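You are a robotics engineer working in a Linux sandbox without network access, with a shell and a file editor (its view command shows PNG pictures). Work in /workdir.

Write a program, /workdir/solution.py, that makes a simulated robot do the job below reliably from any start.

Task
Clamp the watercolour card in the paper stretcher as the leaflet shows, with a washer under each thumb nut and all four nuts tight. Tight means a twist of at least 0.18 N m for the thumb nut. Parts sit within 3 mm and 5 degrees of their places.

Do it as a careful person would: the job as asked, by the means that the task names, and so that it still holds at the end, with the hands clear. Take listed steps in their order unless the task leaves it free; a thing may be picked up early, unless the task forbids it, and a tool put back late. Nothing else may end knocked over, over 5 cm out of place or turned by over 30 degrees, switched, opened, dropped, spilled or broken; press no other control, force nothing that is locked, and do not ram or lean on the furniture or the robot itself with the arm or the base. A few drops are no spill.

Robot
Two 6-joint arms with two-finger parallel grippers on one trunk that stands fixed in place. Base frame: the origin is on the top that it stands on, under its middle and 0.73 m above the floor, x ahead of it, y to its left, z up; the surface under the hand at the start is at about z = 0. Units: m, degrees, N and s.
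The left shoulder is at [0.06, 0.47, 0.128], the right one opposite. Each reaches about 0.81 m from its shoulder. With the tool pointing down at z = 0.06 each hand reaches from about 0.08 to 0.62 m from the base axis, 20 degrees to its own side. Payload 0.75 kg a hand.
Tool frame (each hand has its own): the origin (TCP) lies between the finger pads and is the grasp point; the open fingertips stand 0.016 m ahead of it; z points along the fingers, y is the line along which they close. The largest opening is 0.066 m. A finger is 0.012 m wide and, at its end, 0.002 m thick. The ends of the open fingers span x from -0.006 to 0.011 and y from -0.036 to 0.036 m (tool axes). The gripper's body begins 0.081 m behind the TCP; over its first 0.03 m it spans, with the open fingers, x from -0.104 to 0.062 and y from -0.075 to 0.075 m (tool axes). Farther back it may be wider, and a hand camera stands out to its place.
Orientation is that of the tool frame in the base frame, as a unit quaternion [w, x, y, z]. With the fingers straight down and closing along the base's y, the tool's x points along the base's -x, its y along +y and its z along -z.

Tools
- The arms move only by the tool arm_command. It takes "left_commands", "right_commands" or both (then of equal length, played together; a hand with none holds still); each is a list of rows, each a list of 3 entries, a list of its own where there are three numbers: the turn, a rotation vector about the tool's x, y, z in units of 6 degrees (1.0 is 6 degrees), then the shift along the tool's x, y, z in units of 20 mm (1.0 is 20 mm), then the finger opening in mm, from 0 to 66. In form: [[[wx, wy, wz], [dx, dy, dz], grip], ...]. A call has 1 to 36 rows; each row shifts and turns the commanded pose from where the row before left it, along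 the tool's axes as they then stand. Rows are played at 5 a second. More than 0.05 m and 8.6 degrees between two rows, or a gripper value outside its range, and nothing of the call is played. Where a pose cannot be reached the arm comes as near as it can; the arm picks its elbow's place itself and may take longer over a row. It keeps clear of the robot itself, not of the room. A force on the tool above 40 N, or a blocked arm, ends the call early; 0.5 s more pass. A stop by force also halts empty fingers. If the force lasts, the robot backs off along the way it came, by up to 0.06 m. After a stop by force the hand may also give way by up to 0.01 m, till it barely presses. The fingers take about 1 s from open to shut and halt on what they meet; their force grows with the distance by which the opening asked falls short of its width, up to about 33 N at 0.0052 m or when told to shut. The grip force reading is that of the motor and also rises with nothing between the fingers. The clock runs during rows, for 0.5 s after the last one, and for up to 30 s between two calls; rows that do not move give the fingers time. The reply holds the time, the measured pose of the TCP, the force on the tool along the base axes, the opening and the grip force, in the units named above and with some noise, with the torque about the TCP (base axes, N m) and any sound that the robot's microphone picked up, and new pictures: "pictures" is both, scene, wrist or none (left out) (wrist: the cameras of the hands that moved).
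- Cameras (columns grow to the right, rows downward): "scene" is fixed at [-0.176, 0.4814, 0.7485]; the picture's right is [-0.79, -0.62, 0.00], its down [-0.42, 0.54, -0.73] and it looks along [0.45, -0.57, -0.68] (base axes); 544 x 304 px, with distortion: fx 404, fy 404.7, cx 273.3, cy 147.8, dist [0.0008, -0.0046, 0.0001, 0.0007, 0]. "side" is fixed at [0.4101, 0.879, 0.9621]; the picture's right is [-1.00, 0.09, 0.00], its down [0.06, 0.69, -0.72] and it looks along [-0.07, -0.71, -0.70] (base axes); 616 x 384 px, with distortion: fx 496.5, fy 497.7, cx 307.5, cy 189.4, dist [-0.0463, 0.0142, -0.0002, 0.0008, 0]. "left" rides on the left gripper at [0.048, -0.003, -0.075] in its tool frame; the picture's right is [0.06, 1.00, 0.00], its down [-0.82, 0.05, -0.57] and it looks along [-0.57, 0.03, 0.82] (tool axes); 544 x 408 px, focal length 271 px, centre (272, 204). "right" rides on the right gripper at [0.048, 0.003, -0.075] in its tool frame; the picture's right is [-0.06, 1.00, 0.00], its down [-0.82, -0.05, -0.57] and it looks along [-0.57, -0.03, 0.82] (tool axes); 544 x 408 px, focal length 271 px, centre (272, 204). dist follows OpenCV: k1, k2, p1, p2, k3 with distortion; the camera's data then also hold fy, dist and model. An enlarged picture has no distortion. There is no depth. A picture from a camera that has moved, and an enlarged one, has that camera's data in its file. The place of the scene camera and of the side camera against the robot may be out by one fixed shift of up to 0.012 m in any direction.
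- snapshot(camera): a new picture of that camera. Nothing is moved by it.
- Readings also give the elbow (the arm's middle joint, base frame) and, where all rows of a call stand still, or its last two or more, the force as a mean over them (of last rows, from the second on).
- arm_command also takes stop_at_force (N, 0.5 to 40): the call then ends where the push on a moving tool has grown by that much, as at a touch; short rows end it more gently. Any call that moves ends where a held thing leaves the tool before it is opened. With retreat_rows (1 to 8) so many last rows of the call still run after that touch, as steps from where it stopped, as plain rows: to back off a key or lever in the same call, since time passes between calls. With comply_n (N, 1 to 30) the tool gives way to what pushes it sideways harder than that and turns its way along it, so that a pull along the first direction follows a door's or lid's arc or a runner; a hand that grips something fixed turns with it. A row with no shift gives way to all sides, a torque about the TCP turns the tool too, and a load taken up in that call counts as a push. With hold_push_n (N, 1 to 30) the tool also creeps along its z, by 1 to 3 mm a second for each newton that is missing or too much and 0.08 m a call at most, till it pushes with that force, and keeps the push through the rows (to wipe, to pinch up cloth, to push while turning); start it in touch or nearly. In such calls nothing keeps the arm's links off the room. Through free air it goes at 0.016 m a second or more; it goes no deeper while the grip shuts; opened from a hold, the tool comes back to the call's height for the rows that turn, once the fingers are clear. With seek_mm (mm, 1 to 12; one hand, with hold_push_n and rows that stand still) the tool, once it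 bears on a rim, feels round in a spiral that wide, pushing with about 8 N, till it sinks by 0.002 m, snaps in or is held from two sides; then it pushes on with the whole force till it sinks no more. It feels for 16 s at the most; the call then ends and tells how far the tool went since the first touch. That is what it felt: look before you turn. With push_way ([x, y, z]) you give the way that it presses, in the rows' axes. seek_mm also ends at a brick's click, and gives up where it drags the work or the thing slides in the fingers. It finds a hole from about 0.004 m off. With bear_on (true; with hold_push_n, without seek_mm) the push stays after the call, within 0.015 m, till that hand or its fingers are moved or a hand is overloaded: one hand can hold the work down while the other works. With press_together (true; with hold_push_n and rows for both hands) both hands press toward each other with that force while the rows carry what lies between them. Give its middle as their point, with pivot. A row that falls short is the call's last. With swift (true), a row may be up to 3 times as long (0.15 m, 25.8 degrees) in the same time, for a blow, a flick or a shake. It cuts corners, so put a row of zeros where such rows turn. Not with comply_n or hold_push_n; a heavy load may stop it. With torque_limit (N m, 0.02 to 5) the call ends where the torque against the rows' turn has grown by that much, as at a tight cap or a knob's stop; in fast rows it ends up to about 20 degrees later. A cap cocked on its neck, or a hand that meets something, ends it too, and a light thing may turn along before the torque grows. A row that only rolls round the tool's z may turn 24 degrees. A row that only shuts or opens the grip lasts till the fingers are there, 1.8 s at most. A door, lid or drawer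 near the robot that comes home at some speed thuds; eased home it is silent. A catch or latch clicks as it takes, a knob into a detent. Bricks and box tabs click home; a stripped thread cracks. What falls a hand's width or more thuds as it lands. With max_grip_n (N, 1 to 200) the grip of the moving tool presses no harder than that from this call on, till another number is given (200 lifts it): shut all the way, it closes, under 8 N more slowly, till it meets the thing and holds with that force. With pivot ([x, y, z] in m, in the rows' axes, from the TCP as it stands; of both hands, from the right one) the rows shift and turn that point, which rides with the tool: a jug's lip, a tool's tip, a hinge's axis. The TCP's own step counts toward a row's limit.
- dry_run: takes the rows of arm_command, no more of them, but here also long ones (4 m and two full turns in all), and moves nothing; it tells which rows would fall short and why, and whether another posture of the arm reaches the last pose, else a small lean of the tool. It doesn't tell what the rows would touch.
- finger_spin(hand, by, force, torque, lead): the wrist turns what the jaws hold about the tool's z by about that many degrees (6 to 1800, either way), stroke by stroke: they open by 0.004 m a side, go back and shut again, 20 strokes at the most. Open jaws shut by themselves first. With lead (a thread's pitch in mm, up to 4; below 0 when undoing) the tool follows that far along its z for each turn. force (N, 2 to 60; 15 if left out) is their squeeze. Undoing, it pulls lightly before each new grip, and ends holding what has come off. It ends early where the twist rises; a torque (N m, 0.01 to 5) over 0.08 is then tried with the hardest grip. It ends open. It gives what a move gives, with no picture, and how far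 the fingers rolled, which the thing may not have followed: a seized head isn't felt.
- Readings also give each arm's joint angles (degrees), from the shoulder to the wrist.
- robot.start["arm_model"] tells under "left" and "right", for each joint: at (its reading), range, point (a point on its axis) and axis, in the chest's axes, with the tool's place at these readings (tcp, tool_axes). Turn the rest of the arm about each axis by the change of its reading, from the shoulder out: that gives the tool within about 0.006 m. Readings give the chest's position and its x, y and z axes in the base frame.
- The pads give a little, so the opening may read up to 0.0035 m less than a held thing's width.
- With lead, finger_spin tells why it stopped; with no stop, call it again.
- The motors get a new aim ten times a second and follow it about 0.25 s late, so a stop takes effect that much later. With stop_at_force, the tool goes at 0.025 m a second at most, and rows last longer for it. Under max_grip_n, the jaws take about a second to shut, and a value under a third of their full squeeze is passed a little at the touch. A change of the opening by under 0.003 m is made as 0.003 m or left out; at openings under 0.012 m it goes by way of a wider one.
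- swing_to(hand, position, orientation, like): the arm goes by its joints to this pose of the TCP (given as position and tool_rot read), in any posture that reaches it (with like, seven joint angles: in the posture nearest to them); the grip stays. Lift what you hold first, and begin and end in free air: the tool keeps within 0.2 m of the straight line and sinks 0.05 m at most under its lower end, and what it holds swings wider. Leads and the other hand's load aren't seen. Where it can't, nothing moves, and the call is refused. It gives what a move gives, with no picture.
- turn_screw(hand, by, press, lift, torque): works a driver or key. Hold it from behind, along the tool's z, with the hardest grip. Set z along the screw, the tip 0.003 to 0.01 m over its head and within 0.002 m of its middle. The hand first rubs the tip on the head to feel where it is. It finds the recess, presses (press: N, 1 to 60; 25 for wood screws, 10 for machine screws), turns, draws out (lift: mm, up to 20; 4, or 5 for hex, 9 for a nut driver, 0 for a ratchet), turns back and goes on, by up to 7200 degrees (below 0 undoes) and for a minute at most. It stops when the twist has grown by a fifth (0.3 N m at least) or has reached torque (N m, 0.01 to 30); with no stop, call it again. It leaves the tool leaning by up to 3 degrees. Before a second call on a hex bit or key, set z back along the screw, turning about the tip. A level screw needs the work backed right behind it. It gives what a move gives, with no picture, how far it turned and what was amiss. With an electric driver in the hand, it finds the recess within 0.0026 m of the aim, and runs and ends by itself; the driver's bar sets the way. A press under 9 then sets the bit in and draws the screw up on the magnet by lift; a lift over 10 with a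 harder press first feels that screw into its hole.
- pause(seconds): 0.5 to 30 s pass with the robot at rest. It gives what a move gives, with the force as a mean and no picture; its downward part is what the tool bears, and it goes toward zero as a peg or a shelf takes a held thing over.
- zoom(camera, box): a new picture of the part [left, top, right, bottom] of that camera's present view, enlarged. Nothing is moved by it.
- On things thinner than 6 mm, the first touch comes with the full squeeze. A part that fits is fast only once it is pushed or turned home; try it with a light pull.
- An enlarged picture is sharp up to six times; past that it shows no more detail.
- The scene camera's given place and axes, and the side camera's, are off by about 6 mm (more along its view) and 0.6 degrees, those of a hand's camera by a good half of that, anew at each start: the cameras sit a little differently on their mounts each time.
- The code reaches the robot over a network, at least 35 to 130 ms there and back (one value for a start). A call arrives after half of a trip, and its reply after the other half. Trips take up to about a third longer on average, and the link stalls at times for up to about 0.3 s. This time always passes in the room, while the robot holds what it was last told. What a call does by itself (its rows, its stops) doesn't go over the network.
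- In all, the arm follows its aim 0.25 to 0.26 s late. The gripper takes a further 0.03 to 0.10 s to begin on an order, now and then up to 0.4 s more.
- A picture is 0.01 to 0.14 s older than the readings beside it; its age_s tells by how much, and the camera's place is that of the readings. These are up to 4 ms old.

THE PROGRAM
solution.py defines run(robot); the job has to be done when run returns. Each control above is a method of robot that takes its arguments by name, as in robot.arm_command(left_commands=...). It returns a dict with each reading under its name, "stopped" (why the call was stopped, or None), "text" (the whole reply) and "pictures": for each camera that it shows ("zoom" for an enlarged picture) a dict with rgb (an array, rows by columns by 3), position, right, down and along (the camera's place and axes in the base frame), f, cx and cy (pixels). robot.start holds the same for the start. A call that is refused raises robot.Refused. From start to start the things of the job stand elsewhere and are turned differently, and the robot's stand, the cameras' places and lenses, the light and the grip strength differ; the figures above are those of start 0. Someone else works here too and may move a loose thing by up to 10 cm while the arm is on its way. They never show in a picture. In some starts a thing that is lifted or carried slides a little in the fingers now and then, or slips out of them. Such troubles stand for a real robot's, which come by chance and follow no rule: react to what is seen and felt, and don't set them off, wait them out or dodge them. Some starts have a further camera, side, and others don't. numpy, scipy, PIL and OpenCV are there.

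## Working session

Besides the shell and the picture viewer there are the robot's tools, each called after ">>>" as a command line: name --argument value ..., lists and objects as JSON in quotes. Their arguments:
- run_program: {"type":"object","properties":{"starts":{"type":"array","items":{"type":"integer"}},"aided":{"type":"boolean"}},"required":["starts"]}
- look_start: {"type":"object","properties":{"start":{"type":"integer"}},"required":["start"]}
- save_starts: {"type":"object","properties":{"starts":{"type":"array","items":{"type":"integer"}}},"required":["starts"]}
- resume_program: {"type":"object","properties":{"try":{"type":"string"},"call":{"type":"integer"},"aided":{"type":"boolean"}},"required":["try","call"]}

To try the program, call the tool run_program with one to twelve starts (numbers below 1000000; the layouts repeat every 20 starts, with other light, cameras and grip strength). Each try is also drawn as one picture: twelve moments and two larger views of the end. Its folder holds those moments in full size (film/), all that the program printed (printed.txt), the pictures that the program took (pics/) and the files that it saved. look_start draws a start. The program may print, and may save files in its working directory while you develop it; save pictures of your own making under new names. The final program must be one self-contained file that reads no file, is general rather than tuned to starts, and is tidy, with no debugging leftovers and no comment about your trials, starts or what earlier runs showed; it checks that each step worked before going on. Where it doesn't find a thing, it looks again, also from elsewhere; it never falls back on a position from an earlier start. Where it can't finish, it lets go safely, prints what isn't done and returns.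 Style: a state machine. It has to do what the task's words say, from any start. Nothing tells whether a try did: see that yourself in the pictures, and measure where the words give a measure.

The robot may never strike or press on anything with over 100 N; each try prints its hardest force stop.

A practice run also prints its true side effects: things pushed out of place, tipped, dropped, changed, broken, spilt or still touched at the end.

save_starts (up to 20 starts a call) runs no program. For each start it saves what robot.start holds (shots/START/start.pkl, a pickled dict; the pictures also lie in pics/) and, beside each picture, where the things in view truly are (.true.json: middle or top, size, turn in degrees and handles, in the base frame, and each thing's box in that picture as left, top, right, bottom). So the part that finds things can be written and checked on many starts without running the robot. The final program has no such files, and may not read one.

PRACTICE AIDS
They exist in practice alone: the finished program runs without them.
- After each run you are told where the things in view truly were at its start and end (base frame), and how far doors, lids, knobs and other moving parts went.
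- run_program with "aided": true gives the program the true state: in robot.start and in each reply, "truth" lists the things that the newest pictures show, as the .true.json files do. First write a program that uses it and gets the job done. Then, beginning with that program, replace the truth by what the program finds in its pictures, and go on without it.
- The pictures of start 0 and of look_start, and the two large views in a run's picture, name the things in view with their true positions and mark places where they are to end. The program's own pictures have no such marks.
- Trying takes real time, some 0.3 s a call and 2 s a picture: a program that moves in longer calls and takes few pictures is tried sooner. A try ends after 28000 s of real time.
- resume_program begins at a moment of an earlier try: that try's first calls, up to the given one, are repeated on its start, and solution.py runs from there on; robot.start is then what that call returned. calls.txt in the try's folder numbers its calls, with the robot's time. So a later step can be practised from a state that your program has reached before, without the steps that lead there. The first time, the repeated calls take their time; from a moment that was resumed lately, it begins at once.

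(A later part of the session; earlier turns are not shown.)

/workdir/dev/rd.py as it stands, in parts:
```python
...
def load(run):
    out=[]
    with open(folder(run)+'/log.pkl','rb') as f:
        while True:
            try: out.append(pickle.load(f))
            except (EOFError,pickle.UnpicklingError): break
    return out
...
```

View /workdir/dev/out.png

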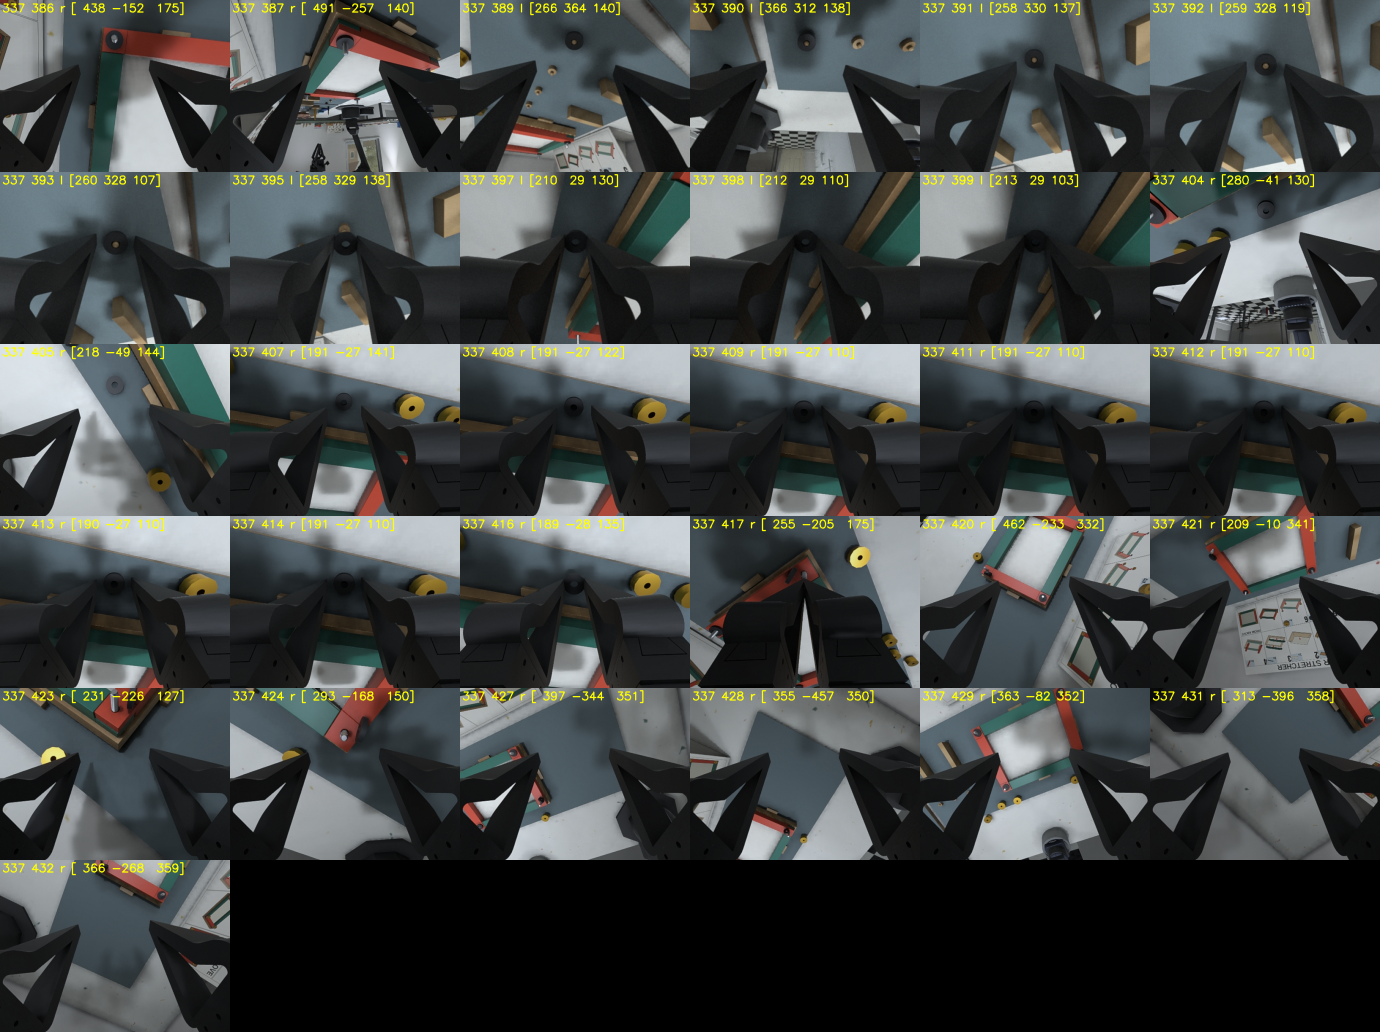

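```bash
cd /workdir
cat > solution.py <<'E'
import cv2, numpy as np
def run(robot):
    s = robot.start
    print(s["text"][:900])
    r = robot.snapshot(camera="left")
    print([(t.get("name"), t.get("middle")) for t in r.get("truth", []) if "nut" in t.get("name", "")])
    robot.snapshot(camera="scene")
E
sed -n 1,140p dev/src/58_parts.py; cat dev/src/60_finding.py
```

```text
# ---------------------------------------------------------------- the parts

class Grip:
    """A way to hold a part: its pose in the tool's frame, the width between the pads, and how awkward it is."""

    def __init__(self, place, width, cost=0.0):
        self.place, self.width, self.cost = place, width, cost


def pinched(axes, point, at):
    """A part's pose in a tool that has these axes in the part's frame, with a point of the part at a spot."""
    return pose(np.subtract(at, axes.T @ point), axes.T)


def depth_for(reach, pitch):
    """How far behind the tips a point is held so that their lower corner reaches this far below it."""
    return (reach - TIP_WIDTH / 2 * abs(np.sin(np.radians(pitch)))) / np.cos(np.radians(pitch))


def bar_grips(span):
    """Grips on every face. In the better ones the fingertips stay well off the card, and the camera sees the bar's end."""
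    grips = []
    for roll, pitch, offset, (short, cost) in product((0, 180, 90, -90), range(-40, 41, 10), np.linspace(-0.28, 0.28, 7) * span,
                                                      ((0.0055, 0), (0.009, 9), (0.003, 14))):
        width, height = (BAR_THICK, BAR_WIDTH) if roll % 180 else (BAR_WIDTH, BAR_THICK)
        at = (TIP_MIDDLE, 0, TIP - depth_for(height / 2 - short, pitch))
        grip = Grip(pinched(about(AHEAD, roll) @ leaning(0, pitch), offset * AHEAD, at), width,
                    cost + 0.15 * abs(pitch) + 200 * abs(offset))
        grip.cost += 12 * (angle_between(apply(grip.place, (span + BAR_WIDTH) / 2 * AHEAD) - LENS, UP) > 69)
        grips.append(grip)
    return grips


def washer_grips():
    reach = WASHER_THICK / 2 + 0.0012
    return [Grip(pinched(leaning(0, pitch), (0, 0, 0), (TIP_MIDDLE, 0, TIP - depth_for(reach, pitch))),
                 2 * WASHER_RADIUS, 0.02 * pitch ** 2 + 0.2 * abs(pitch)) for pitch in range(-24, 25, 4)]


def nut_grips():
    head = (NUT_HEIGHT - NUT_HEAD) / 2 * UP
    return [Grip(pinched(leaning(0, pitch), head, (0.001 + 0.002 * abs(np.sin(np.radians(pitch))), 0, TIP - depth)),
                 2 * NUT_RADIUS, 0.1 * abs(pitch) + 1500 * (0.0075 - depth))
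            for pitch in range(-180, 180, 5) for depth in (0.0075, 0.0055, 0.0035, 0.0015)]


def tipped(tilts):
    """Axes that lean by each of the tilts, in so many directions."""
    return [about(UP, 360 * step / count) @ about(AHEAD, tilt) for tilt, count in tilts for step in range(count)]


class Kind:
    """A sort of part: its looks and its bulk, how it may lie and be held, and where it belongs.

    Its mouths are the lower openings of its holes; its twins are the turns that leave it as it is;
    its drop is the height over its seat at which it is let go.
    """

    def __init__(self, name, shape, half, radius, seats, distance, stances, grips=(), mouths=(), drop=0.0):
        self.name, self.shape, self.seats, self.distance = name, shape, seats, distance
        self.stances, self.mouths, self.drop = stances, np.array(mouths, float), drop
        self.grips = sorted(grips, key=lambda grip: grip.cost)
        self.half, self.radius = np.array(half, float), radius
        self.size = self.half + (radius, radius, 0)
        self.twins = np.array([pose(axes=about(UP, angle)) for angle in range(0, 360, 15 if radius else 180)])
        if radius:
            rim = [about(UP, angle)[:, 0] * radius for angle in range(0, 360, 30)]
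        else:
            rim = [(x, y, 0) for x in np.linspace(-half[0], half[0], 25) for y in (-half[1], half[1])]
            rim += [(x, y, 0) for x in (-half[0], half[0]) for y in np.arange(-half[1], half[1], 0.01)]
        self.cloud = np.array([np.add(point, z * UP) for point in rim for z in (-half[2], half[2])])

    def solid(self, place):
        return solid(place, self.half, self.radius)


def bar_kind(name, span, colour, tabs, seats, distance):
    stances = [about(LEFT, pitch) @ about(AHEAD, roll)
               for rolls, pitches in (((0, 180), (0, 11, -11)), ((33, -33, 147, -147, 90, -90), (0,)))
               for pitch in pitches for roll in rolls]
    return Kind(name, bar_shape(span, colour, tabs), ((span + BAR_WIDTH) / 2, BAR_WIDTH / 2, BAR_THICK / 2), 0,
                seats, distance, stances, bar_grips(span),
                [(side * span / 2, 0, (tabs - 1) * BAR_THICK / 4) for side in (-1, 1)])


CARD = Kind("card", slab_shape(CARD_HALF, CARD_THICK / 2, -CARD_THICK / 2, "white", 0.005),
            (*CARD_HALF, CARD_THICK / 2), 0, [pose(-CARD_THICK / 2 * UP)], 0.26, [np.eye(3)])
LONG_BAR = bar_kind("long bar", LONG_SPAN, "green", -1,
                    [pose((side * SHORT_SPAN / 2, 0, BAR_THICK / 2), about(UP, 90)) for side in (1, -1)], 0.2)
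SHORT_BAR = bar_kind("short bar", SHORT_SPAN, "red", 1,
                     [pose((0, side * LONG_SPAN / 2, BAR_THICK / 2)) for side in (1, -1)], 0.18)
WASHER = Kind("washer", washer_shape(), (0, 0, WASHER_THICK / 2), WASHER_RADIUS,
              [pose(stud + (BAR_THICK + WASHER_THICK / 2) * UP) for stud in STUDS], 0.135,
              tipped([(0, 1), (25, 4), (70, 6)]), washer_grips(), [-WASHER_THICK / 2 * UP], 0.003)
NUT = Kind("thumb nut", nut_shape(), (0, 0, NUT_HEIGHT / 2), NUT_RADIUS,
           [pose(stud + (BAR_THICK + WASHER_THICK + NUT_HEIGHT / 2) * UP) for stud in STUDS], 0.14,
           tipped([(0, 1), (180, 1), (35, 8), (90, 12), (145, 6)]), nut_grips(), [-NUT_HEIGHT / 2 * UP],
           THREAD_LENGTH)
KINDS = (CARD, LONG_BAR, SHORT_BAR, WASHER, NUT)


class Part:
    """One part: where it was last seen, and how far along it is."""

    def __init__(self, kind, place):
        self.kind, self.place = kind, place
        self.seat = None
        self.turned = self.tight = self.done = False
        self.setbacks = 0


# ---------------------------------------------------------------- finding things

class Plan:
    """The work top from above at some height, pieced together from views."""

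    CELL = 0.003

    def __init__(self, views, height, middle=(0.35, -0.07), reach=(0.35, 0.68)):
        self.views = views
        axes = [np.arange(at - far, at + far, self.CELL) for at, far in zip(middle, reach)]
        self.points = np.stack([*np.meshgrid(*axes, indexing="ij"), np.full((len(axes[0]), len(axes[1])), height)], -1)
        self.pixels = [view.project(self.points).astype(np.float32) for view in views]
        self.weights = []
        for view, pixels in zip(views, self.pixels):
            sight = view.camera[:3, 3] - self.points
            self.weights.append(np.float32(view.shows(pixels) * (sight[..., 2] / np.linalg.norm(sight, axis=2)) ** 3))

    def layers(self, colour):
        return (view.sample(view.likely(colour), pixels) for view, pixels in zip(self.views, self.pixels))

    def blend(self, layers):
        votes = sum(layer * weight for layer, weight in zip(layers, self.weights))
        return (votes / (sum(self.weights) + 0.02)).astype(np.float32)

    def share(self, colour):
        """From -1 to 1: whether each cell has this colour; 0 where no view shows it."""
        layers = (2 * layer - 1 for layer in self.layers(colour))
        if colour == "brass":
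            layers = (np.maximum(layer, 1.3 * glare - 1) for layer, glare in zip(layers, self.layers("glare")))
        return self.blend(layers)

    def stencil(self, half, radius, yaw, border):
        """Weights for the mean over a turned and rounded rectangle, less that over a border round it."""
        reach = int((np.hypot(*half) + radius + 1.5 * border) / self.CELL) + 1
        cells = self.CELL * np.stack(np.mgrid[-reach:reach + 1, -reach:reach + 1], -1)
        past = np.abs(cells @ about(UP, yaw)[:2, :2]) - half
        away = np.linalg.norm(np.maximum(past, 0), axis=2) + np.minimum(past.max(2), 0) - radius
        inside = ramp(away, self.CELL / 2, -self.CELL / 2)
        around = ramp(away, border + self.CELL / 2, border - self.CELL / 2) - inside
        return (inside / inside.sum() - 0.5 * around / around.sum()).astype(np.float32)

    def rate(self, share, half, radius, border):
        """For each cell, how well the outline fits there at the best yaw (1 at most), and that yaw."""
        yaws = np.arange(-90, 90, 180 if radius else 3)
        ratings = np.array([cv2.filter2D(share, -1, self.stencil(np.array(half), radius, yaw, border),
                                         borderType=cv2.BORDER_CONSTANT) for yaw in yaws])
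        return ratings.max(0) / 1.5, yaws[ratings.argmax(0)]

    def dark_spots(self):
        """For each cell, by how much a washer there would be darker than all that lies round it."""
        layers = []
        for layer in self.layers("dark"):
            layer = cv2.GaussianBlur(layer, (0, 0), 0.5)
            steps = [np.roll(layer, np.round(2 * way[:2]).astype(int), (0, 1))
                     - np.roll(layer, np.round(4.7 * way[:2]).astype(int), (0, 1))
                     for way in (about(UP, angle)[:, 0] for angle in range(0, 360, 45))]
            layers.append(np.clip(np.sort(steps, 0)[1:3].mean(0) / 0.15, -0.3, 1))
        return self.blend(layers)


def find_base(views):
    """A wooden rectangle with the board's colour round it, or None."""
    plan = Plan(views, BASE_TOP)
    ratings, yaws = plan.rate((plan.share("wood") - plan.share("board")) / 2, BASE_HALF, 0, 0.03)
    cell = np.unravel_index(ratings.argmax(), ratings.shape)
    if ratings[cell] < 0.3:
        return None
    place = pose(plan.points[cell], about(UP, yaws[cell]))
    shape, doubt = base_shape(), spread([0.01, 0.01, 4], [0.015, 0.015, 0.0001])
    fits = [Fit([view], shape, place @ pose(axes=about(UP, yaw)), doubt, (12, 8, 5, 3))
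            for view in views for yaw in (-5, 0, 5)]
    fit = max(fits, key=lambda fit: (fit.support - 0.4) * fit.count)
    if fit.support < 0.6:
        return place
    return pose(np.r_[fit.place[:2, 3], place[2, 3]], about(UP, heading(fit.place[:3, 0])))


def telling_views(kind, views, place, count=3):
    """Those few views that show a part best, and from the most different sides."""
    worth, sights = [], []
    for view in views:
        sight = place[:3, 3] - view.camera[:3, 3]
        shown = view.shows(view.project(apply(place, kind.cloud))).mean()
        worth.append(shown ** 2 * (sight @ view.camera[:3, 2] > 0) * np.sqrt(abs(unit(sight)[2])) / (sight @ sight))
        sights.append(sight)
    chosen = []
    while len(chosen) < count and max(worth) > 0.5:
        chosen.append(int(np.argmax(worth)))
        worth = [value * ramp(angle_between(sight, sights[chosen[-1]]), 0, 30) for value, sight in zip(worth, sights)]
    return [views[index] for index in chosen]


def rated_fit(kind, views, guess, covariance, reaches, others=()):
    """A fit with a rating from 0 to 1 for how well it explains the views."""
    fit = Fit(views, kind.shape, guess, covariance, reaches, others)
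    fit.rating = (fit.support + np.mean([overlap(view, kind.shape, fit.place, others) for view in views] or 0)) / 2
    return fit


def identify(kind, views, rough, others=()):
    """Tries the ways in which a part may lie about a rough place, and returns the best fit.

    A washer's lean hardly shows, so it counts as level unless that fits clearly worse.
    """
    views = telling_views(kind, views, rough)
    doubt = spread({NUT: 15, CARD: (1, 1, 5)}.get(kind, 6), [0.006, 0.006, 0.008])
    reaches = (12, 7, 4) if kind.radius else (18, 10, 5)
    guesses = [rough @ pose(axes=stance) for stance in kind.stances]
    guesses += [rough @ pose(about(UP, yaw) @ (0.006, 0, 0)) for yaw in range(0, 360, 60) if kind.radius]
    fits = []
    for guess in guesses:
        fits.append(rated_fit(kind, views, guess, doubt, reaches, others))
        if len(fits) == 2 and max(fit.rating for fit in fits) > 0.9:
            break
    best = sorted(fits, key=lambda fit: -fit.rating)[:3]
    best = max((rated_fit(kind, views, fit.place, doubt, (5, 3, 3), others) for fit in best), key=lambda fit: fit.rating)
    if kind is not WASHER:
        return best
    level = rated_fit(kind, views, levelled(best.place), spread(0.5, 0.005), (7, 4, 3), others)
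    return level if level.rating > best.rating - 0.08 else best


def search(kind, plan, allowed, others):
    """Fits of the things in a plan that look like this kind of part, the likeliest first."""
    if kind is WASHER:
        ratings, yaws = plan.dark_spots(), np.zeros(plan.points.shape[:2])
    else:
        ratings, yaws = plan.rate(plan.share(kind.shape.colour), kind.half[:2], 0.85 * kind.radius,
                                  0.02 if kind is CARD else 0.009)
    ratings = ratings * allowed(plan.points)
    for _ in range(2 * len(kind.seats) + 1):
        cell = np.unravel_index(ratings.argmax(), ratings.shape)
        if ratings[cell] < (0.12 if kind is NUT else 0.3):
            return
        rough = pose(plan.points[cell], about(UP, yaws[cell]))
        yield identify(kind, plan.views, rough, others)
        ratings[(np.abs(apply(inverse(rough), plan.points)[..., :2]) < kind.size[:2] + 0.008).all(2)] = 0
```

>>> resume_program --try "038_start322" --call 582 --aided true

```text
start 322: the program ran to its end; ended at 1270 s after 2 calls; force stops 0; side effects: ps nut0 is still touched; picture: runs/039_start322/film.png
truly, at the start (base frame, m): watercolour card middle [0.42, 0.222, 0.041], turned -90.0 degrees; long clamp bar middle [0.36, -0.243, 0.02], turned 0.0 degrees; short clamp bar middle [0.36, -0.363, 0.02], turned 0.0 degrees; long clamp bar middle [0.36, -0.303, 0.02], turned 0.0 degrees; short clamp bar middle [0.333, -0.484, 0.018], turned 108.0 degrees; washer middle [0.3, 0.307, 0.022], turned -90.0 degrees; washer middle [0.3, 0.25, 0.022], turned -90.0 degrees; washer middle [0.3, 0.193, 0.022], turned -90.0 degrees; washer middle [0.3, 0.136, 0.022], turned -90.0 degrees; thumb nut middle [0.435, 0.103, 0.02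], turned -85.0 degrees; thumb nut middle [0.19, 0.3, 0.012], turned 138.0 degrees; thumb nut middle [0.18, 0.222, 0.008], turned -142.0 degrees; thumb nut middle [0.189, -0.082, 0.012], turned -118.0 degrees; stretcher base middle [0.36, -0.058, 0.041], turned -90.0 degrees; stretcher parts board middle [0.36, -0.058, 0.02], turned -90.0 degrees; brush handle middle [0.33, 0.417, 0.053], turned -90.0 degrees
truly, at the end (base frame, m): watercolour card middle [0.36, -0.055, 0.035], turned -90.0 degrees; long clamp bar middle [0.277, -0.056, 0.044], turned 90.0 degrees; short clamp bar middle [0.359, -0.17, 0.044], turned 0.0 degrees; long clamp bar middle [0.442, -0.057, 0.044], turned 90.0 degrees; short clamp bar middle [0.36, 0.057, 0.044], turned 180.0 degrees; washer middle [0.277, -0.17, 0.054], turned -113.0 degrees; washer middle [0.441, -0.171, 0.054], turned -126.0 degrees; washer middle [0.442, 0.056, 0.055], turned -90.0 degrees; washer middle [0.278, 0.057, 0.054], turned -84.0 degrees; thumb nut middle [0.447, 0.056, 0.078], turned -145.0 degrees; thumb nut middle [0.189, 0.301, 0.011], turned 140.0 degrees; thumb nut middle [0.18, 0.222, 0.008], turned -142.0 degrees; thumb nut middle [0.278, 0.057, 0.064], turned -138.0 degrees; stretcher base middle [0.36, -0.056, 0.041], turned -90.0 degrees; stretcher parts board middle [0.36, -0.058, 0.02], turned -90.0 degrees; stretcher leaflet middle [0.647, -0.074, 0.133], turned -91.0 degrees
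time_s: 1270.2
left_position: [0.4436, 0.0602, 0.0859]
left_tool_rot: [0.03, 0.995, -0.095, 0.005]
left_force: [-3.8, 4.0, -1.1]
left_ft_torque: [0.01, 0.11, 0.07]
left_finger_gap: 0.0252
left_gripper_force: 15.9
left_joint angles: [46.1, 44.3, 0.0, 48.7, 2.3, 84.3, -145.1]
left_elbow: [0.2352, 0.288, 0.301]
right_position: [0.299, -0.4304, 0.2419]
right_tool_rot: [0.001, 0.004, 1.0, 0.002]
right_force: [-0.2, -0.6, 0.4]
right_ft_torque: [-0.02, -0.01, 0.0]
right_finger_gap: 0.0655
right_gripper_force: 0.1
right_joint angles: [9.3, -22.1, 0.0, 109.6, 0.2, 92.5, 9.7]
right_elbow: [0.0029, -0.4789, 0.4279]
left joints allow a turn about the tool's z of: [30.0, -320.0]
chest position: [-0.0001, 0.0, 0.1279]
chest axes: [[1.0, 0.0, 0.0], [0.0, 1.0, 0.0], [0.0, 0.0, 1.0]]
[('thumb nut', None), ('thumb nut', None), ('thumb nut', None), ('thumb nut', None)]
```

```bash
cd /workdir && cat dev/src/50_arm.py; cat > solution.py <<'E'
import cv2, numpy as np
def run(robot):
    s = robot.start
    print([l for l in s["text"].split("\n") if l.startswith("left") and "elbow" not in l])
    r = robot.snapshot(camera="left")
    print([t for t in r.get("truth", []) if "nut" in t.get("name", "")][:1])
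E
python3 - <<'E'
import json
for n in range(626,634):
    try:
        j=json.load(open(f'/workdir/runs/038_start322/pics/{n}_left.json'));print(n,[round(1000*x,1) for x in j['position']],[round(x,3) for x in j['along']])
    except Exception as e: pass
E
```

```text
# ---------------------------------------------------------------- an arm

class Trouble(Exception):
    """A step did not go as planned."""


class Arm:
    """One arm with its fingers and its camera. All poses here are true ones, after calibration.

    The joints are soft and have friction, so each is commanded ahead of where it should stand:
    by its droop under gravity, and by half its dead band in the way it is going.
    """

    BAND = np.radians([0.27, 0.6, 0.42, 0.1, 0.17, 0.3])
    DROOP = np.radians([0, -2.4, -2.1, 0, 0, 0])
    STRIDE = np.radians([3.5, 3.5, 4, 6, 6, 7])

    def __init__(self, robot, name):
        self.robot, self.name = robot, name
        start = robot.start
        picture = start["pictures"][name]
        self.chain = Chain(start["arm_model"][name], start["chest position"])
        self.calibration = Calibration(self.chain, inverse(self.reading(start)) @ picture_pose(picture))
        self.gains = white_gains(picture["rgb"])
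        self.opening = WIDE_OPEN
        self.command, self.anchored = None, False
        self.bias, self.way = np.zeros(6), np.zeros(6)
        self.sightings = []
        self.part = self.grip = self.width = None
        self.note(start)
        self.frame = self.view()

    def reading(self, reply):
        w, x, y, z = reply[self.name + "_tool_rot"]
        return pose(reply[self.name + "_position"], Rotation.from_quat([x, y, z, w]).as_matrix())

    def note(self, reply):
        """Takes in a reply; the camera's pose is finer than the other readings."""
        self.reply = reply
        self.picture = (reply.get("pictures") or {}).get(self.name)
        read = self.reading(reply)
        if self.picture is not None:
            read = picture_pose(self.picture) @ inverse(self.calibration.lens)
        self.joints = self.chain.solve(read)
        self.gap = reply[self.name + "_finger_gap"]
        self.force = np.array(reply[self.name + "_force"], float)
        self.torque = np.array(reply[self.name + "_ft_torque"], float)

    @property
    def tool(self):
        return self.calibration.tool(self.joints)

    def solids(self):
        """The hand and the forearm as boxes, for the other arm to keep clear of."""
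        fore = self.chain.frames(self.joints)[1]
        middle = apply(self.tool, -self.chain.hand * UP) - fore[:, 2] * self.chain.fore / 2
        return hand_solids(self.tool) + [solid(pose(middle, fore), (0, 0, self.chain.fore / 2 + 0.04), 0.05)]

    def solve(self, tool, room=0.0):
        """The joints for a pose, or None where it is out of reach."""
        joints = self.calibration.joints(tool)
        return joints if self.chain.room(joints) >= room else None

    def strain(self, tools):
        """How awkward each of a stack of poses is; inf where it is out of reach."""
        errors = self.calibration.errors
        return self.chain.strain(self.chain.solve(inverse(self.calibration.mounting(errors)) @ tools) - errors[:6])

    def reach(self, tool):
        joints = self.solve(tool, -1.0)
        if joints is None:
            raise Trouble(f"the {self.name} arm cannot reach that far")
        return joints

    def effort(self, joints):
        """How far it is to these joints, in degrees of the slowest one."""
        return np.degrees(np.abs((joints - self.joints) * self.STRIDE[0] / self.STRIDE).max())

    def droop(self, joints):
        return self.DROOP * self.chain.levers(joints) + self.bias

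    def anchor(self):
        """Gives the arm an absolute command where it stands, so that rows can count from it."""
        self.command, self.way = self.joints + self.droop(self.joints), np.zeros(6)
        self.anchored = True
        aim = self.chain.forward(self.command)
        x, y, z, w = Rotation.from_matrix(aim[:3, :3]).as_quat().tolist()
        self.note(self.robot.swing_to(hand=self.name, position=aim[:3, 3].tolist(), orientation=[w, x, y, z],
                                      like=list(self.reply[self.name + "_joint angles"])))

    def row(self, start, end):
        step = inverse(start) @ end
        return [(np.degrees(rotvec(step[:3, :3])) / 6).tolist(), (step[:3, 3] / 0.02).tolist(),
                1000 * float(np.clip(self.opening, 0, WIDE_OPEN))]

    def send(self, aims, look=False, **options):
        """Sends commanded poses as rows. Returns why the arm stopped early, or None; losing the load is trouble."""
        rows = [self.row(*pair) for pair in zip(aims, aims[1:])]
        for first in range(0, len(rows), 36):
            pictures = {"pictures": "wrist"} if look and first + 36 >= len(rows) else {}
            self.note(self.robot.arm_command(**{self.name + "_commands": rows[first:first + 36]},
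                                             **pictures, **options))
            cause = self.reply["stopped"] or ("out of reach" if "out of reach" in self.reply["text"] else None)
            if cause:
                self.command, self.way = self.joints + self.droop(self.joints), np.zeros(6)
                self.anchored = False
                if cause == "out of reach" or "leant on" in self.reply["text"]:
                    self.chain.refused.append(self.joints)
                if self.part and "left the tool" in cause:
                    raise Trouble(f"a {self.lose().kind.name} slipped out of the {self.name} hand")
                return cause
        return None

    def lose(self):
        """Takes note that the held part has slipped out, and lies somewhere below. Returns that part."""
        part, self.part = self.part, None
        part.place = levelled(self.tool @ self.grip)
        part.place[2, 3] = 0.025
        return part

    def play(self, commands, rest=1, **options):
        """Goes through joint commands, and rests for some rows."""
        aims = [self.chain.forward(self.command)]
        for command in commands:
            aims += between(aims[-1], self.chain.forward(command), 0.045, 8.3)
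            self.command = command
        return self.send(aims + aims[-1:] * rest, **options)

    def roll(self, degrees, stride, rest=0, **options):
        """Sets the fingers, then turns the last joint alone."""
        angles = np.linspace(0, degrees, int(abs(degrees) / stride) + 2)
        start = self.chain.forward(self.command)
        self.command = self.command + np.radians([0, 0, 0, 0, 0, degrees])
        return self.send([start @ pose(axes=about(UP, angle)) for angle in [0, *angles] + [degrees] * rest], **options)

    def telling(self, change):
        """The part of a change of the joints that moves the tool; a nearly straight elbow hardly does."""
        here = self.chain.forward(self.joints)
        slopes = np.array([difference(self.chain.forward(self.joints + step), here) / 1e-6
                           for step in 1e-6 * np.eye(6)]) * (0.1, 0.1, 0.1, 1, 1, 1)
        normal = slopes @ slopes.T
        return np.linalg.solve(normal + 0.02 ** 2 * np.eye(6), normal @ change)

    def follow(self, path, free=True, **options):
        """Takes the joints along a path; in free air, the miss at its end corrects the droop."""
        commands, last = [], self.joints
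        for joints in path:
            self.way = np.where(np.abs(joints - last) > np.radians(0.04), np.sign(joints - last), self.way)
            last = joints
            commands.append(joints + self.droop(joints) + self.BAND * self.way)
        cause = self.play(commands, **options)
        if free and not cause and np.linalg.norm(self.force) < TOUCH:
            self.bias += 0.5 * self.telling(last - self.joints)
        return cause

    def steps(self, start, end):
        count = int(np.abs((end - start) / self.STRIDE).max()) + 1
        return [start + (end - start) * share for share in np.linspace(0, 1, count + 1)[1:]]

    def glide(self, *targets, stride=0.015, **options):
        """Moves the tool along straight lines."""
        tools = [tool for pair in zip((self.tool, *targets), targets) for tool in between(*pair, stride, 5)]
        cause = self.follow([self.reach(tool) for tool in tools], **options)
        if cause:
            raise Trouble(f"the {self.name} arm was stopped: {cause}")

    def rise(self, shift, **options):
        """Draws the hand up and away. At the end of its reach, the shoulder alone lifts it."""
        if not self.anchored:
            self.anchor()
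        goal = self.solve(shifted(self.tool, shift))
        if goal is None:
            goal = self.joints - 2 * np.linalg.norm(shift) * np.eye(6)[1]
        cause = self.follow(np.linspace(self.joints, goal, 4)[1:], **options)
        if cause:
            raise Trouble(f"the {self.name} arm was stopped: {cause}")

    def miss(self, target, marks):
        """How far the worst of some points of the tool is from its place: sideways, and in height."""
        off = apply(target, marks) - apply(self.tool, marks)
        return np.hypot(off[:, 0], off[:, 1]).max(), np.abs(off[:, 2]).max()

    def settle(self, target, marks, sideways=0.0007, height=0.002, tries=6, push=TOUCH):
        """Nudges the tool until those points of it are in their places; eases off where it meets something."""
        goal, bias = self.reach(target), self.bias.copy()
        for attempt in range(tries + 1):
            if np.linalg.norm(self.force) > push:
                self.bias = bias
                return self.relax(look=True)
            if attempt == tries or np.all(np.divide(self.miss(target, marks), (sideways, height)) < 1 + 0.12 * attempt):
                return
            self.follow([self.joints + self.telling(goal - self.joints)], look=True)

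    def relax(self, **options):
        """Puts the commands in the middle of the dead bands, where the joints do not creep."""
        self.way = np.zeros(6)
        self.play([self.joints + self.droop(self.joints)], **options)

    def bear(self, shift):
        """Shifts the command alone, so that the arm gives way more readily in that direction."""
        command = self.chain.solve(shifted(self.chain.forward(self.command), shift))
        self.play([self.command + self.telling(command - self.command)], rest=0)

    def set_fingers(self, opening, squeeze=FULL_SQUEEZE, **options):
        """Opens or shuts the fingers where the hand stands."""
        self.opening = opening
        return self.play([], rest=2, max_grip_n=squeeze, **options)

    def shot(self):
        """The newest picture with the joints and the opening that go with it."""
        if self.picture is None:
            self.play([], look=True)
        return self.picture, self.joints, self.gap

    def view(self, shot=None):
        """A picture with the camera's true pose and the fingers masked out."""
        picture, joints, gap = shot or self.shot()
        tool = self.calibration.tool(joints)
        view = View(picture, self.gains, tool @ self.calibration.eye())
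        for side in (-1, 1):
            near, far, back, inner = finger_edges(gap - 0.002, side)
            near, outward = near + (0.001, 0, 0.0007), side * 0.3 * LEFT
            corners = [near, near + side * 0.002 * LEFT, near + 0.028 * back, near + 0.028 * back + outward,
                       far + 0.075 * inner + outward, far + 0.075 * inner, far]
            cv2.fillPoly(view.blind, [view.project(apply(tool, corners)).astype(np.int32)], 1)
        return view

    def sees(self, tool, points):
        """Which points the camera would show past the open fingers with the tool in this pose."""
        local = apply(inverse(tool @ self.calibration.eye()), points)
        return self.frame.shows(self.frame.project(apply(self.frame.camera, local)), 8)

    def aimed(self, axes, point, row, distance):
        """The tool's pose with these axes whose camera has the point on a row of its picture."""
        eye = self.calibration.eye()
        ray = eye[:3, :3] @ unit([0, row, 1])
        return pose(point - axes @ (eye[:3, 3] + distance * ray), axes)


626 [389.6, 98.6, 184.6] [0.604, -0.453, -0.656]
627 [494.6, 109.0, 187.3] [-0.567, -0.55, -0.613]
629 [449.9, 16.9, 183.0] [-0.123, 0.521, -0.845]
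630 [452.4, 16.5, 155.8] [-0.128, 0.517, -0.847]
631 [452.0, 18.2, 152.2] [-0.128, 0.52, -0.845]
632 [452.0, 18.4, 152.4] [-0.129, 0.52, -0.844]
633 [452.8, 19.0, 153.5] [-0.124, 0.519, -0.846]
```

>>> resume_program --try "038_start322" --call 581 --aided true

```text
start 322: the program ran to its end; ended at 1263 s after 1 calls; force stops 0; side effects: ps nut0 is still touched; picture: runs/040_start322/film.png
truly, at the start (base frame, m): watercolour card middle [0.42, 0.222, 0.041], turned -90.0 degrees; long clamp bar middle [0.36, -0.243, 0.02], turned 0.0 degrees; short clamp bar middle [0.36, -0.363, 0.02], turned 0.0 degrees; long clamp bar middle [0.36, -0.303, 0.02], turned 0.0 degrees; short clamp bar middle [0.333, -0.484, 0.018], turned 108.0 degrees; washer middle [0.3, 0.307, 0.022], turned -90.0 degrees; washer middle [0.3, 0.25, 0.022], turned -90.0 degrees; washer middle [0.3, 0.193, 0.022], turned -90.0 degrees; washer middle [0.3, 0.136, 0.022], turned -90.0 degrees; thumb nut middle [0.435, 0.103, 0.02], turned -85.0 degrees; thumb nut middle [0.19, 0.3, 0.012], turned 138.0 degrees; thumb nut middle [0.18, 0.222, 0.008], turned -142.0 degrees; thumb nut middle [0.189, -0.082, 0.012], turned -118.0 degrees; stretcher base middle [0.36, -0.058, 0.041], turned -90.0 degrees; stretcher parts board middle [0.36, -0.058, 0.02], turned -90.0 degrees; brush handle middle [0.33, 0.417, 0.053], turned -90.0 degrees
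truly, at the end (base frame, m): watercolour card middle [0.36, -0.055, 0.035], turned -90.0 degrees; long clamp bar middle [0.277, -0.056, 0.044], turned 90.0 degrees; short clamp bar middle [0.359, -0.17, 0.044], turned 0.0 degrees; long clamp bar middle [0.442, -0.057, 0.044], turned 90.0 degrees; short clamp bar middle [0.36, 0.057, 0.044], turned 180.0 degrees; washer middle [0.277, -0.17, 0.054], turned -113.0 degrees; washer middle [0.441, -0.171, 0.054], turned -126.0 degrees; washer middle [0.442, 0.056, 0.055], turned -90.0 degrees; washer middle [0.278, 0.057, 0.054], turned -84.0 degrees; thumb nut middle [0.443, 0.056, 0.071], turned 144.0 degrees; thumb nut middle [0.189, 0.301, 0.011], turned 140.0 degrees; thumb nut middle [0.18, 0.222, 0.008], turned -142.0 degrees; thumb nut middle [0.278, 0.057, 0.064], turned -138.0 degrees; stretcher base middle [0.36, -0.056, 0.041], turned -90.0 degrees; stretcher parts board middle [0.36, -0.058, 0.02], turned -90.0 degrees; stretcher leaflet middle [0.647, -0.074, 0.133], turned -91.0 degrees
['left_position: [0.4422, 0.0622, 0.0786]', 'left_tool_rot: [0.021, 0.756, -0.654, 0.016]', 'left_force: [-4.5, 5.2, -0.2]', 'left_ft_torque: [-0.05, 0.01, -0.03]', 'left_finger_gap: 0.0252', 'left_gripper_force: 15.9', 'left_joint angles: [46.1, 44.3, 0.0, 50.2, 2.3, 83.4, 144.1]', "left joints allow a turn about the tool's z of: [320.0, -30.0]"]
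[{'name': 'thumb nut', 'centre': [0.443, 0.056, 0.071], 'size': [0.026, 0.026, 0.016], 'yaw': 144.0, 'tilt': 0, 'foot_top_z': [0.063, 0.079]}]
```

```bash
cd /workdir
cat > solution.py <<'E'
import numpy as np
def show(r, tag):
    t = [t for t in r.get("truth", []) if "nut" in t.get("name", "") and t["centre"][0] > 0.4]
    print(tag, np.round(1000*np.array(r["left_position"]),1).tolist(), r["left_force"], r["left_ft_torque"][2], r["left_joint angles"][:2], r["left_joint angles"][3:], r["left_finger_gap"], [(x["centre"], x["tilt"]) for x in t])
def run(robot):
    show(robot.start, 0)
    for k in range(8):
        show(robot.arm_command(left_commands=[[[0,0,290/25/6],[0,0,0],0]]*3, torque_limit=0.12, pictures="wrist"), 35*(k+1))
E
```

```text
(no output)
```

>>> resume_program --try "038_start322" --call 581 --aided true

```text
start 322: the program ran to its end; ended at 1273 s after 8 calls; force stops 0; side effects: ps nut0 is still touched; picture: runs/041_start322/film.png
truly, at the start (base frame, m): watercolour card middle [0.42, 0.222, 0.041], turned -90.0 degrees; long clamp bar middle [0.36, -0.243, 0.02], turned 0.0 degrees; short clamp bar middle [0.36, -0.363, 0.02], turned 0.0 degrees; long clamp bar middle [0.36, -0.303, 0.02], turned 0.0 degrees; short clamp bar middle [0.333, -0.484, 0.018], turned 108.0 degrees; washer middle [0.3, 0.307, 0.022], turned -90.0 degrees; washer middle [0.3, 0.25, 0.022], turned -90.0 degrees; washer middle [0.3, 0.193, 0.022], turned -90.0 degrees; washer middle [0.3, 0.136, 0.022], turned -90.0 degrees; thumb nut middle [0.435, 0.103, 0.02], turned -85.0 degrees; thumb nut middle [0.19, 0.3, 0.012], turned 138.0 degrees; thumb nut middle [0.18, 0.222, 0.008], turned -142.0 degrees; thumb nut middle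 [0.189, -0.082, 0.012], turned -118.0 degrees; stretcher base middle [0.36, -0.058, 0.041], turned -90.0 degrees; stretcher parts board middle [0.36, -0.058, 0.02], turned -90.0 degrees; brush handle middle [0.33, 0.417, 0.053], turned -90.0 degrees
truly, at the end (base frame, m): watercolour card middle [0.36, -0.055, 0.035], turned -90.0 degrees; long clamp bar middle [0.277, -0.056, 0.044], turned 90.0 degrees; short clamp bar middle [0.359, -0.17, 0.044], turned 0.0 degrees; long clamp bar middle [0.442, -0.057, 0.044], turned 90.0 degrees; short clamp bar middle [0.36, 0.057, 0.044], turned 180.0 degrees; washer middle [0.277, -0.17, 0.054], turned -113.0 degrees; washer middle [0.441, -0.171, 0.054], turned -126.0 degrees; washer middle [0.442, 0.056, 0.055], turned -90.0 degrees; washer middle [0.278, 0.057, 0.054], turned -84.0 degrees; thumb nut middle [0.448, 0.056, 0.078], turned -134.0 degrees; thumb nut middle [0.189, 0.301, 0.011], turned 140.0 degrees; thumb nut middle [0.18, 0.222, 0.008], turned -142.0 degrees; thumb nut middle [0.278, 0.057, 0.064], turned -138.0 degrees; stretcher base middle [0.36, -0.056, 0.041], turned -90.0 degrees; stretcher parts board middle [0.36, -0.058, 0.02], turned -90.0 degrees; stretcher leaflet middle [0.647, -0.074, 0.133], turned -91.0 degrees
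0 [442.2, 62.2, 78.6] [-4.5, 5.2, -0.2] -0.03 [46.1, 44.3] [50.2, 2.3, 83.4, 144.1] 0.0252 [([0.443, 0.056, 0.071], 0)]
35 [442.8, 61.6, 83.7] [-3.4, 2.9, -1.4] 0.05 [46.0, 44.3] [49.2, 2.3, 84.2, 109.9] 0.0252 [([0.442, 0.056, 0.076], 2)]
70 [443.2, 61.3, 83.9] [-7.5, 7.2, -2.0] 0.07 [46.0, 44.3] [49.1, 2.3, 84.1, 75.4] 0.0252 [([0.441, 0.056, 0.076], 3)]
105 [443.5, 60.9, 84.6] [-4.5, 4.3, -1.8] 0.05 [46.0, 44.3] [49.0, 2.3, 84.1, 40.2] 0.0252 [([0.441, 0.058, 0.077], 5)]
140 [443.7, 59.7, 84.9] [-1.5, 1.5, 0.1] 0.06 [46.1, 44.3] [49.0, 2.3, 83.9, 5.5] 0.0252 [([0.442, 0.058, 0.077], 6)]
175 [444.2, 59.5, 85.1] [2.2, -2.7, 2.6] 0.06 [46.1, 44.3] [48.9, 2.2, 83.8, -29.3] 0.0252 [([0.444, 0.059, 0.077], 6)]
210 [443.0, 60.9, 86.0] [-8.0, 7.4, -2.3] 0.08 [46.1, 44.3] [48.7, 2.3, 84.5, -64.1] 0.0252 [([0.445, 0.06, 0.078], 6)]
245 [445.0, 58.8, 86.3] [4.4, -3.3, 1.5] 0.1 [46.1, 44.3] [48.7, 2.2, 83.8, -99.1] 0.0252 [([0.448, 0.057, 0.079], 6)]
280 [444.1, 59.8, 85.7] [3.7, -4.7, 0.9] 0.06 [46.1, 44.3] [48.8, 2.2, 83.9, -133.6] 0.0252 [([0.448, 0.056, 0.078], 4)]
```

```bash
cd /workdir && cat > solution.py <<'E'
import numpy as np
def show(r, tag):
    t = [t for t in r.get("truth", []) if "nut" in t.get("name", "") and t["centre"][0] > 0.4]
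    print(tag, np.round(1000*np.array(r["left_position"]),1).tolist(), r["left_force"], r["left_ft_torque"][2], r["left_joint angles"][:2], r["left_joint angles"][3:], r["left_finger_gap"], [(x["centre"], x["tilt"]) for x in t])
def run(robot):
    show(robot.start, 0)
    show(robot.arm_command(left_commands=[[[0,0,0],[0,0,0],0]]*3, pictures="wrist"), 'rest')
    show(robot.arm_command(left_commands=[[[0,0,0],[0,0,0.2],0]], pictures="wrist"), 'down')
    for k in range(8):
        show(robot.arm_command(left_commands=[[[0,0,290/25/6],[0,0,0],0]]*3, torque_limit=0.12, pictures="wrist"), 35*(k+1))
E
```

```text
(no output)
```

>>> resume_program --try "038_start322" --call 581 --aided true

```text
start 322: the program ran to its end; ended at 1275 s after 10 calls; force stops 0; side effects: ps nut0 is still touched; picture: runs/042_start322/film.png
truly, at the start (base frame, m): watercolour card middle [0.42, 0.222, 0.041], turned -90.0 degrees; long clamp bar middle [0.36, -0.243, 0.02], turned 0.0 degrees; short clamp bar middle [0.36, -0.363, 0.02], turned 0.0 degrees; long clamp bar middle [0.36, -0.303, 0.02], turned 0.0 degrees; short clamp bar middle [0.333, -0.484, 0.018], turned 108.0 degrees; washer middle [0.3, 0.307, 0.022], turned -90.0 degrees; washer middle [0.3, 0.25, 0.022], turned -90.0 degrees; washer middle [0.3, 0.193, 0.022], turned -90.0 degrees; washer middle [0.3, 0.136, 0.022], turned -90.0 degrees; thumb nut middle [0.435, 0.103, 0.02], turned -85.0 degrees; thumb nut middle [0.19, 0.3, 0.012], turned 138.0 degrees; thumb nut middle [0.18, 0.222, 0.008], turned -142.0 degrees; thumb nut middle [0.189, -0.082, 0.012], turned -118.0 degrees; stretcher base middle [0.36, -0.058, 0.041], turned -90.0 degrees; stretcher parts board middle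 [0.36, -0.058, 0.02], turned -90.0 degrees; brush handle middle [0.33, 0.417, 0.053], turned -90.0 degrees
truly, at the end (base frame, m): watercolour card middle [0.36, -0.055, 0.035], turned -90.0 degrees; long clamp bar middle [0.277, -0.056, 0.044], turned 90.0 degrees; short clamp bar middle [0.359, -0.17, 0.044], turned 0.0 degrees; long clamp bar middle [0.442, -0.057, 0.044], turned 90.0 degrees; short clamp bar middle [0.36, 0.057, 0.044], turned 180.0 degrees; washer middle [0.277, -0.17, 0.054], turned -113.0 degrees; washer middle [0.441, -0.171, 0.054], turned -126.0 degrees; washer middle [0.442, 0.056, 0.055], turned -91.0 degrees; washer middle [0.278, 0.057, 0.054], turned -84.0 degrees; thumb nut middle [0.443, 0.056, 0.073], turned -133.0 degrees; thumb nut middle [0.189, 0.301, 0.011], turned 140.0 degrees; thumb nut middle [0.18, 0.222, 0.008], turned -142.0 degrees; thumb nut middle [0.279, 0.057, 0.064], turned -138.0 degrees; stretcher base middle [0.36, -0.057, 0.041], turned -90.0 degrees; stretcher parts board middle [0.36, -0.058, 0.02], turned -90.0 degrees; stretcher leaflet middle [0.647, -0.074, 0.133], turned -91.0 degrees
0 [442.2, 62.2, 78.6] [-4.5, 5.2, -0.2] -0.03 [46.1, 44.3] [50.2, 2.3, 83.4, 144.1] 0.0252 [([0.443, 0.056, 0.071], 0)]
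rest [442.1, 62.1, 78.8] [-4.8, 4.8, -0.6] -0.05 [46.1, 44.3] [50.1, 2.3, 83.4, 144.1] 0.0252 [([0.443, 0.056, 0.071], 0)]
down [442.2, 62.1, 78.8] [-4.6, 5.2, 0.5] -0.04 [46.1, 44.3] [50.1, 2.3, 83.4, 144.1] 0.0252 [([0.443, 0.056, 0.071], 0)]
35 [443.0, 61.6, 80.9] [-5.7, 6.9, -1.2] 0.1 [46.0, 44.3] [49.6, 2.3, 83.6, 109.7] 0.0252 [([0.442, 0.055, 0.073], 2)]
70 [444.1, 60.5, 81.4] [0.8, -0.6, 0.9] 0.08 [46.0, 44.3] [49.5, 2.3, 83.3, 75.3] 0.0252 [([0.442, 0.056, 0.074], 4)]
105 [444.0, 60.2, 81.4] [-3.3, 3.7, -2.4] 0.07 [46.0, 44.3] [49.5, 2.4, 83.3, 40.2] 0.0252 [([0.442, 0.057, 0.074], 5)]
140 [443.6, 58.9, 82.7] [-2.1, 2.6, 0.0] 0.03 [46.2, 44.4] [49.2, 2.3, 83.5, 5.6] 0.0252 [([0.442, 0.057, 0.075], 6)]
175 [442.5, 58.0, 82.6] [0.7, -2.3, 0.8] 0.07 [46.3, 44.4] [49.2, 2.4, 83.5, -29.3] 0.0252 [([0.443, 0.057, 0.075], 7)]
210 [440.9, 57.5, 82.8] [-3.3, 2.6, -1.0] 0.06 [46.4, 44.4] [49.2, 2.5, 83.6, -63.9] 0.0252 [([0.443, 0.056, 0.075], 6)]
245 [440.0, 58.2, 82.2] [-0.1, -0.1, 2.6] 0.07 [46.4, 44.4] [49.3, 2.5, 83.9, -98.5] 0.0252 [([0.443, 0.056, 0.074], 5)]
280 [440.0, 59.5, 81.1] [-4.7, 3.7, 0.2] 0.1 [46.4, 44.4] [49.4, 2.3, 84.0, -133.5] 0.0252 [([0.443, 0.056, 0.073], 4)]
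```

```bash
cd /workdir && cat > solution.py <<'E'
import numpy as np
def show(r, tag):
    t = [t for t in r.get("truth", []) if "nut" in t.get("name", "") and t["centre"][0] > 0.4]
    print(tag, np.round(1000*np.array(r["left_position"]),1).tolist(), r["left_force"], r["left_ft_torque"][2], r["left_joint angles"][:2], r["left_joint angles"][3:], r["left_finger_gap"], [(x["centre"], x["tilt"]) for x in t], r["stopped"])
def run(robot):
    show(robot.start, 0)
    show(robot.arm_command(left_commands=[[[0,0,0],[0,0,0.4],0]], pictures="wrist"), 'down 8')
    for k in range(4):
        show(robot.arm_command(left_commands=[[[0,0,290/25/6],[0,0,0],0]]*3, torque_limit=0.12, pictures="wrist"), 35*(k+1))
    show(robot.arm_command(left_commands=[[[0,0,0],[0,0,-0.4],0]], pictures="wrist"), 'up 8')
    for k in range(4,8):
        show(robot.arm_command(left_commands=[[[0,0,290/25/6],[0,0,0],0]]*3, torque_limit=0.12, pictures="wrist"), 35*(k+1))
E
grep -h "stroke\|stance" runs/034_start2*/out.txt | head -24 | cut -c1-170
```

```text
   stance left cost 0 lean 0
   stroke  gap 23.5 [-2.3  6.   0.5] 0.14 0.06     TRUE err [-1.8  1.1  9.4]  tilt 179/0 [0.279, 0.007, 0.069] #412
   stroke  gap 24.8 [-1.3  3.8  0.6] 0.11 0.07     TRUE err [-1.3  1.  14.3]  tilt 180/0 [0.279, 0.007, 0.068] #425
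   stroke  gap 24.8 [-2.   4.  -0.1] 0.07 0.07     TRUE err [-1.   0.9 11.7]  tilt 180/0 [0.279, 0.007, 0.068] #434
   stroke  gap 23.5 [-1.1  1.1  0.1] 0.11 0.10     TRUE err [-1.8  1.2 11.3]  tilt 179/0 [0.279, 0.007, 0.067] #442
   stroke  gap 25.3 [-1.4  4.1  0. ] 0.11 0.07     TRUE err [-2.   1.2 14.2]  tilt 179/0 [0.279, 0.007, 0.066] #450
   stroke  gap 23.5 [-3.6  6.4  0.3] 0.12 0.08     TRUE err [-1.9  1.2 12.3]  tilt 179/0 [0.279, 0.007, 0.065] #459
   stroke  gap 25.1 [-3.4  5.9 -0.4] 0.11 0.05     TRUE err [-0.6  0.8 13.4]  tilt 179/0 [0.279, 0.007, 0.064] #467
   stroke stopped in row 15 (left hand): the torque grew by the amount gap 23.5 [ 1.7 -3.3  0.8] -0.19 0.05     TRUE err [-0.4 -0.3 12.6]  tilt 180/0 [0.279, 0.007, 0.064
   stance right cost 0 lean 0
   stroke  gap 23.5 [0.8 0.4 1. ] 0.11 0.01     TRUE err [-0.5 -2.1 11.9]  tilt 180/0 [0.277, -0.221, 0.069] #561
   stroke  gap 25.1 [-1.9 -0.9 -0.3] 0.08 0.06     TRUE err [-0.2 -1.8 13.3]  tilt 180/0 [0.277, -0.221, 0.068] #570
   stroke  gap 23.5 [0.8 0.3 0.5] 0.12 0.10     TRUE err [-0.1 -1.9 11.5]  tilt 179/0 [0.276, -0.221, 0.067] #578
   stroke  gap 25.1 [ 0.1  0.6 -1. ] 0.10 0.06     TRUE err [ 0.3 -1.5 11.7]  tilt 180/0 [0.276, -0.221, 0.067] #587
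   stroke  gap 23.7 [-1.9 -3.4  3. ] 0.07 0.06     TRUE err [-0.4 -3.4 11.5]  tilt 179/0 [0.276, -0.221, 0.066] #595
   stroke  gap 25.1 [-3.2 -2.  -0.4] 0.11 0.04     TRUE err [-0.  -1.9 10.2]  tilt 179/0 [0.276, -0.221, 0.065] #603
   stroke  gap 23.5 [ 0.2 -0.7 -0.3] 0.05 0.07     TRUE err [ 0.3 -0.7 12. ]  tilt 179/0 [0.276, -0.221, 0.064] #611
   stroke stopped in row 16 (right hand): the torque grew by the amoun gap 23.5 [ 0.   2.1 -0.4] -0.25 0.08     TRUE err [ 0.8 -0.7 11.9]  tilt 180/0 [0.276, -0.221, 0.06
   stance left cost 35 lean 12
   stroke  gap 24.2 [-2.7  1.3  0.8] 0.04 0.07     TRUE err [-1.9  2.8 15.2]  tilt 168/0 [0.441, 0.004, 0.069] #702
   stroke  gap 24.2 [ 4.8 -7.9  5.3] 0.06 0.04     TRUE err [-1.2  2.5 15.3]  tilt 168/0 [0.441, 0.004, 0.068] #711
   stroke  gap 24.2 [ 3.3 -5.5  3. ] 0.08 0.05     TRUE err [-1.2  2.1 11.8]  tilt 169/0 [0.44, 0.006, 0.068] #720
   stroke  gap 24.2 [-6.2  6.9  0.1] 0.10 0.07     TRUE err [-2.7  3.4 15.2]  tilt 168/0 [0.441, 0.005, 0.067] #728
   stroke  gap 24.2 [-6.3  6.2 -0.1] 0.11 0.05     TRUE err [-3.4  2.7 14.3]  tilt 169/0 [0.441, 0.006, 0.066] #737
```

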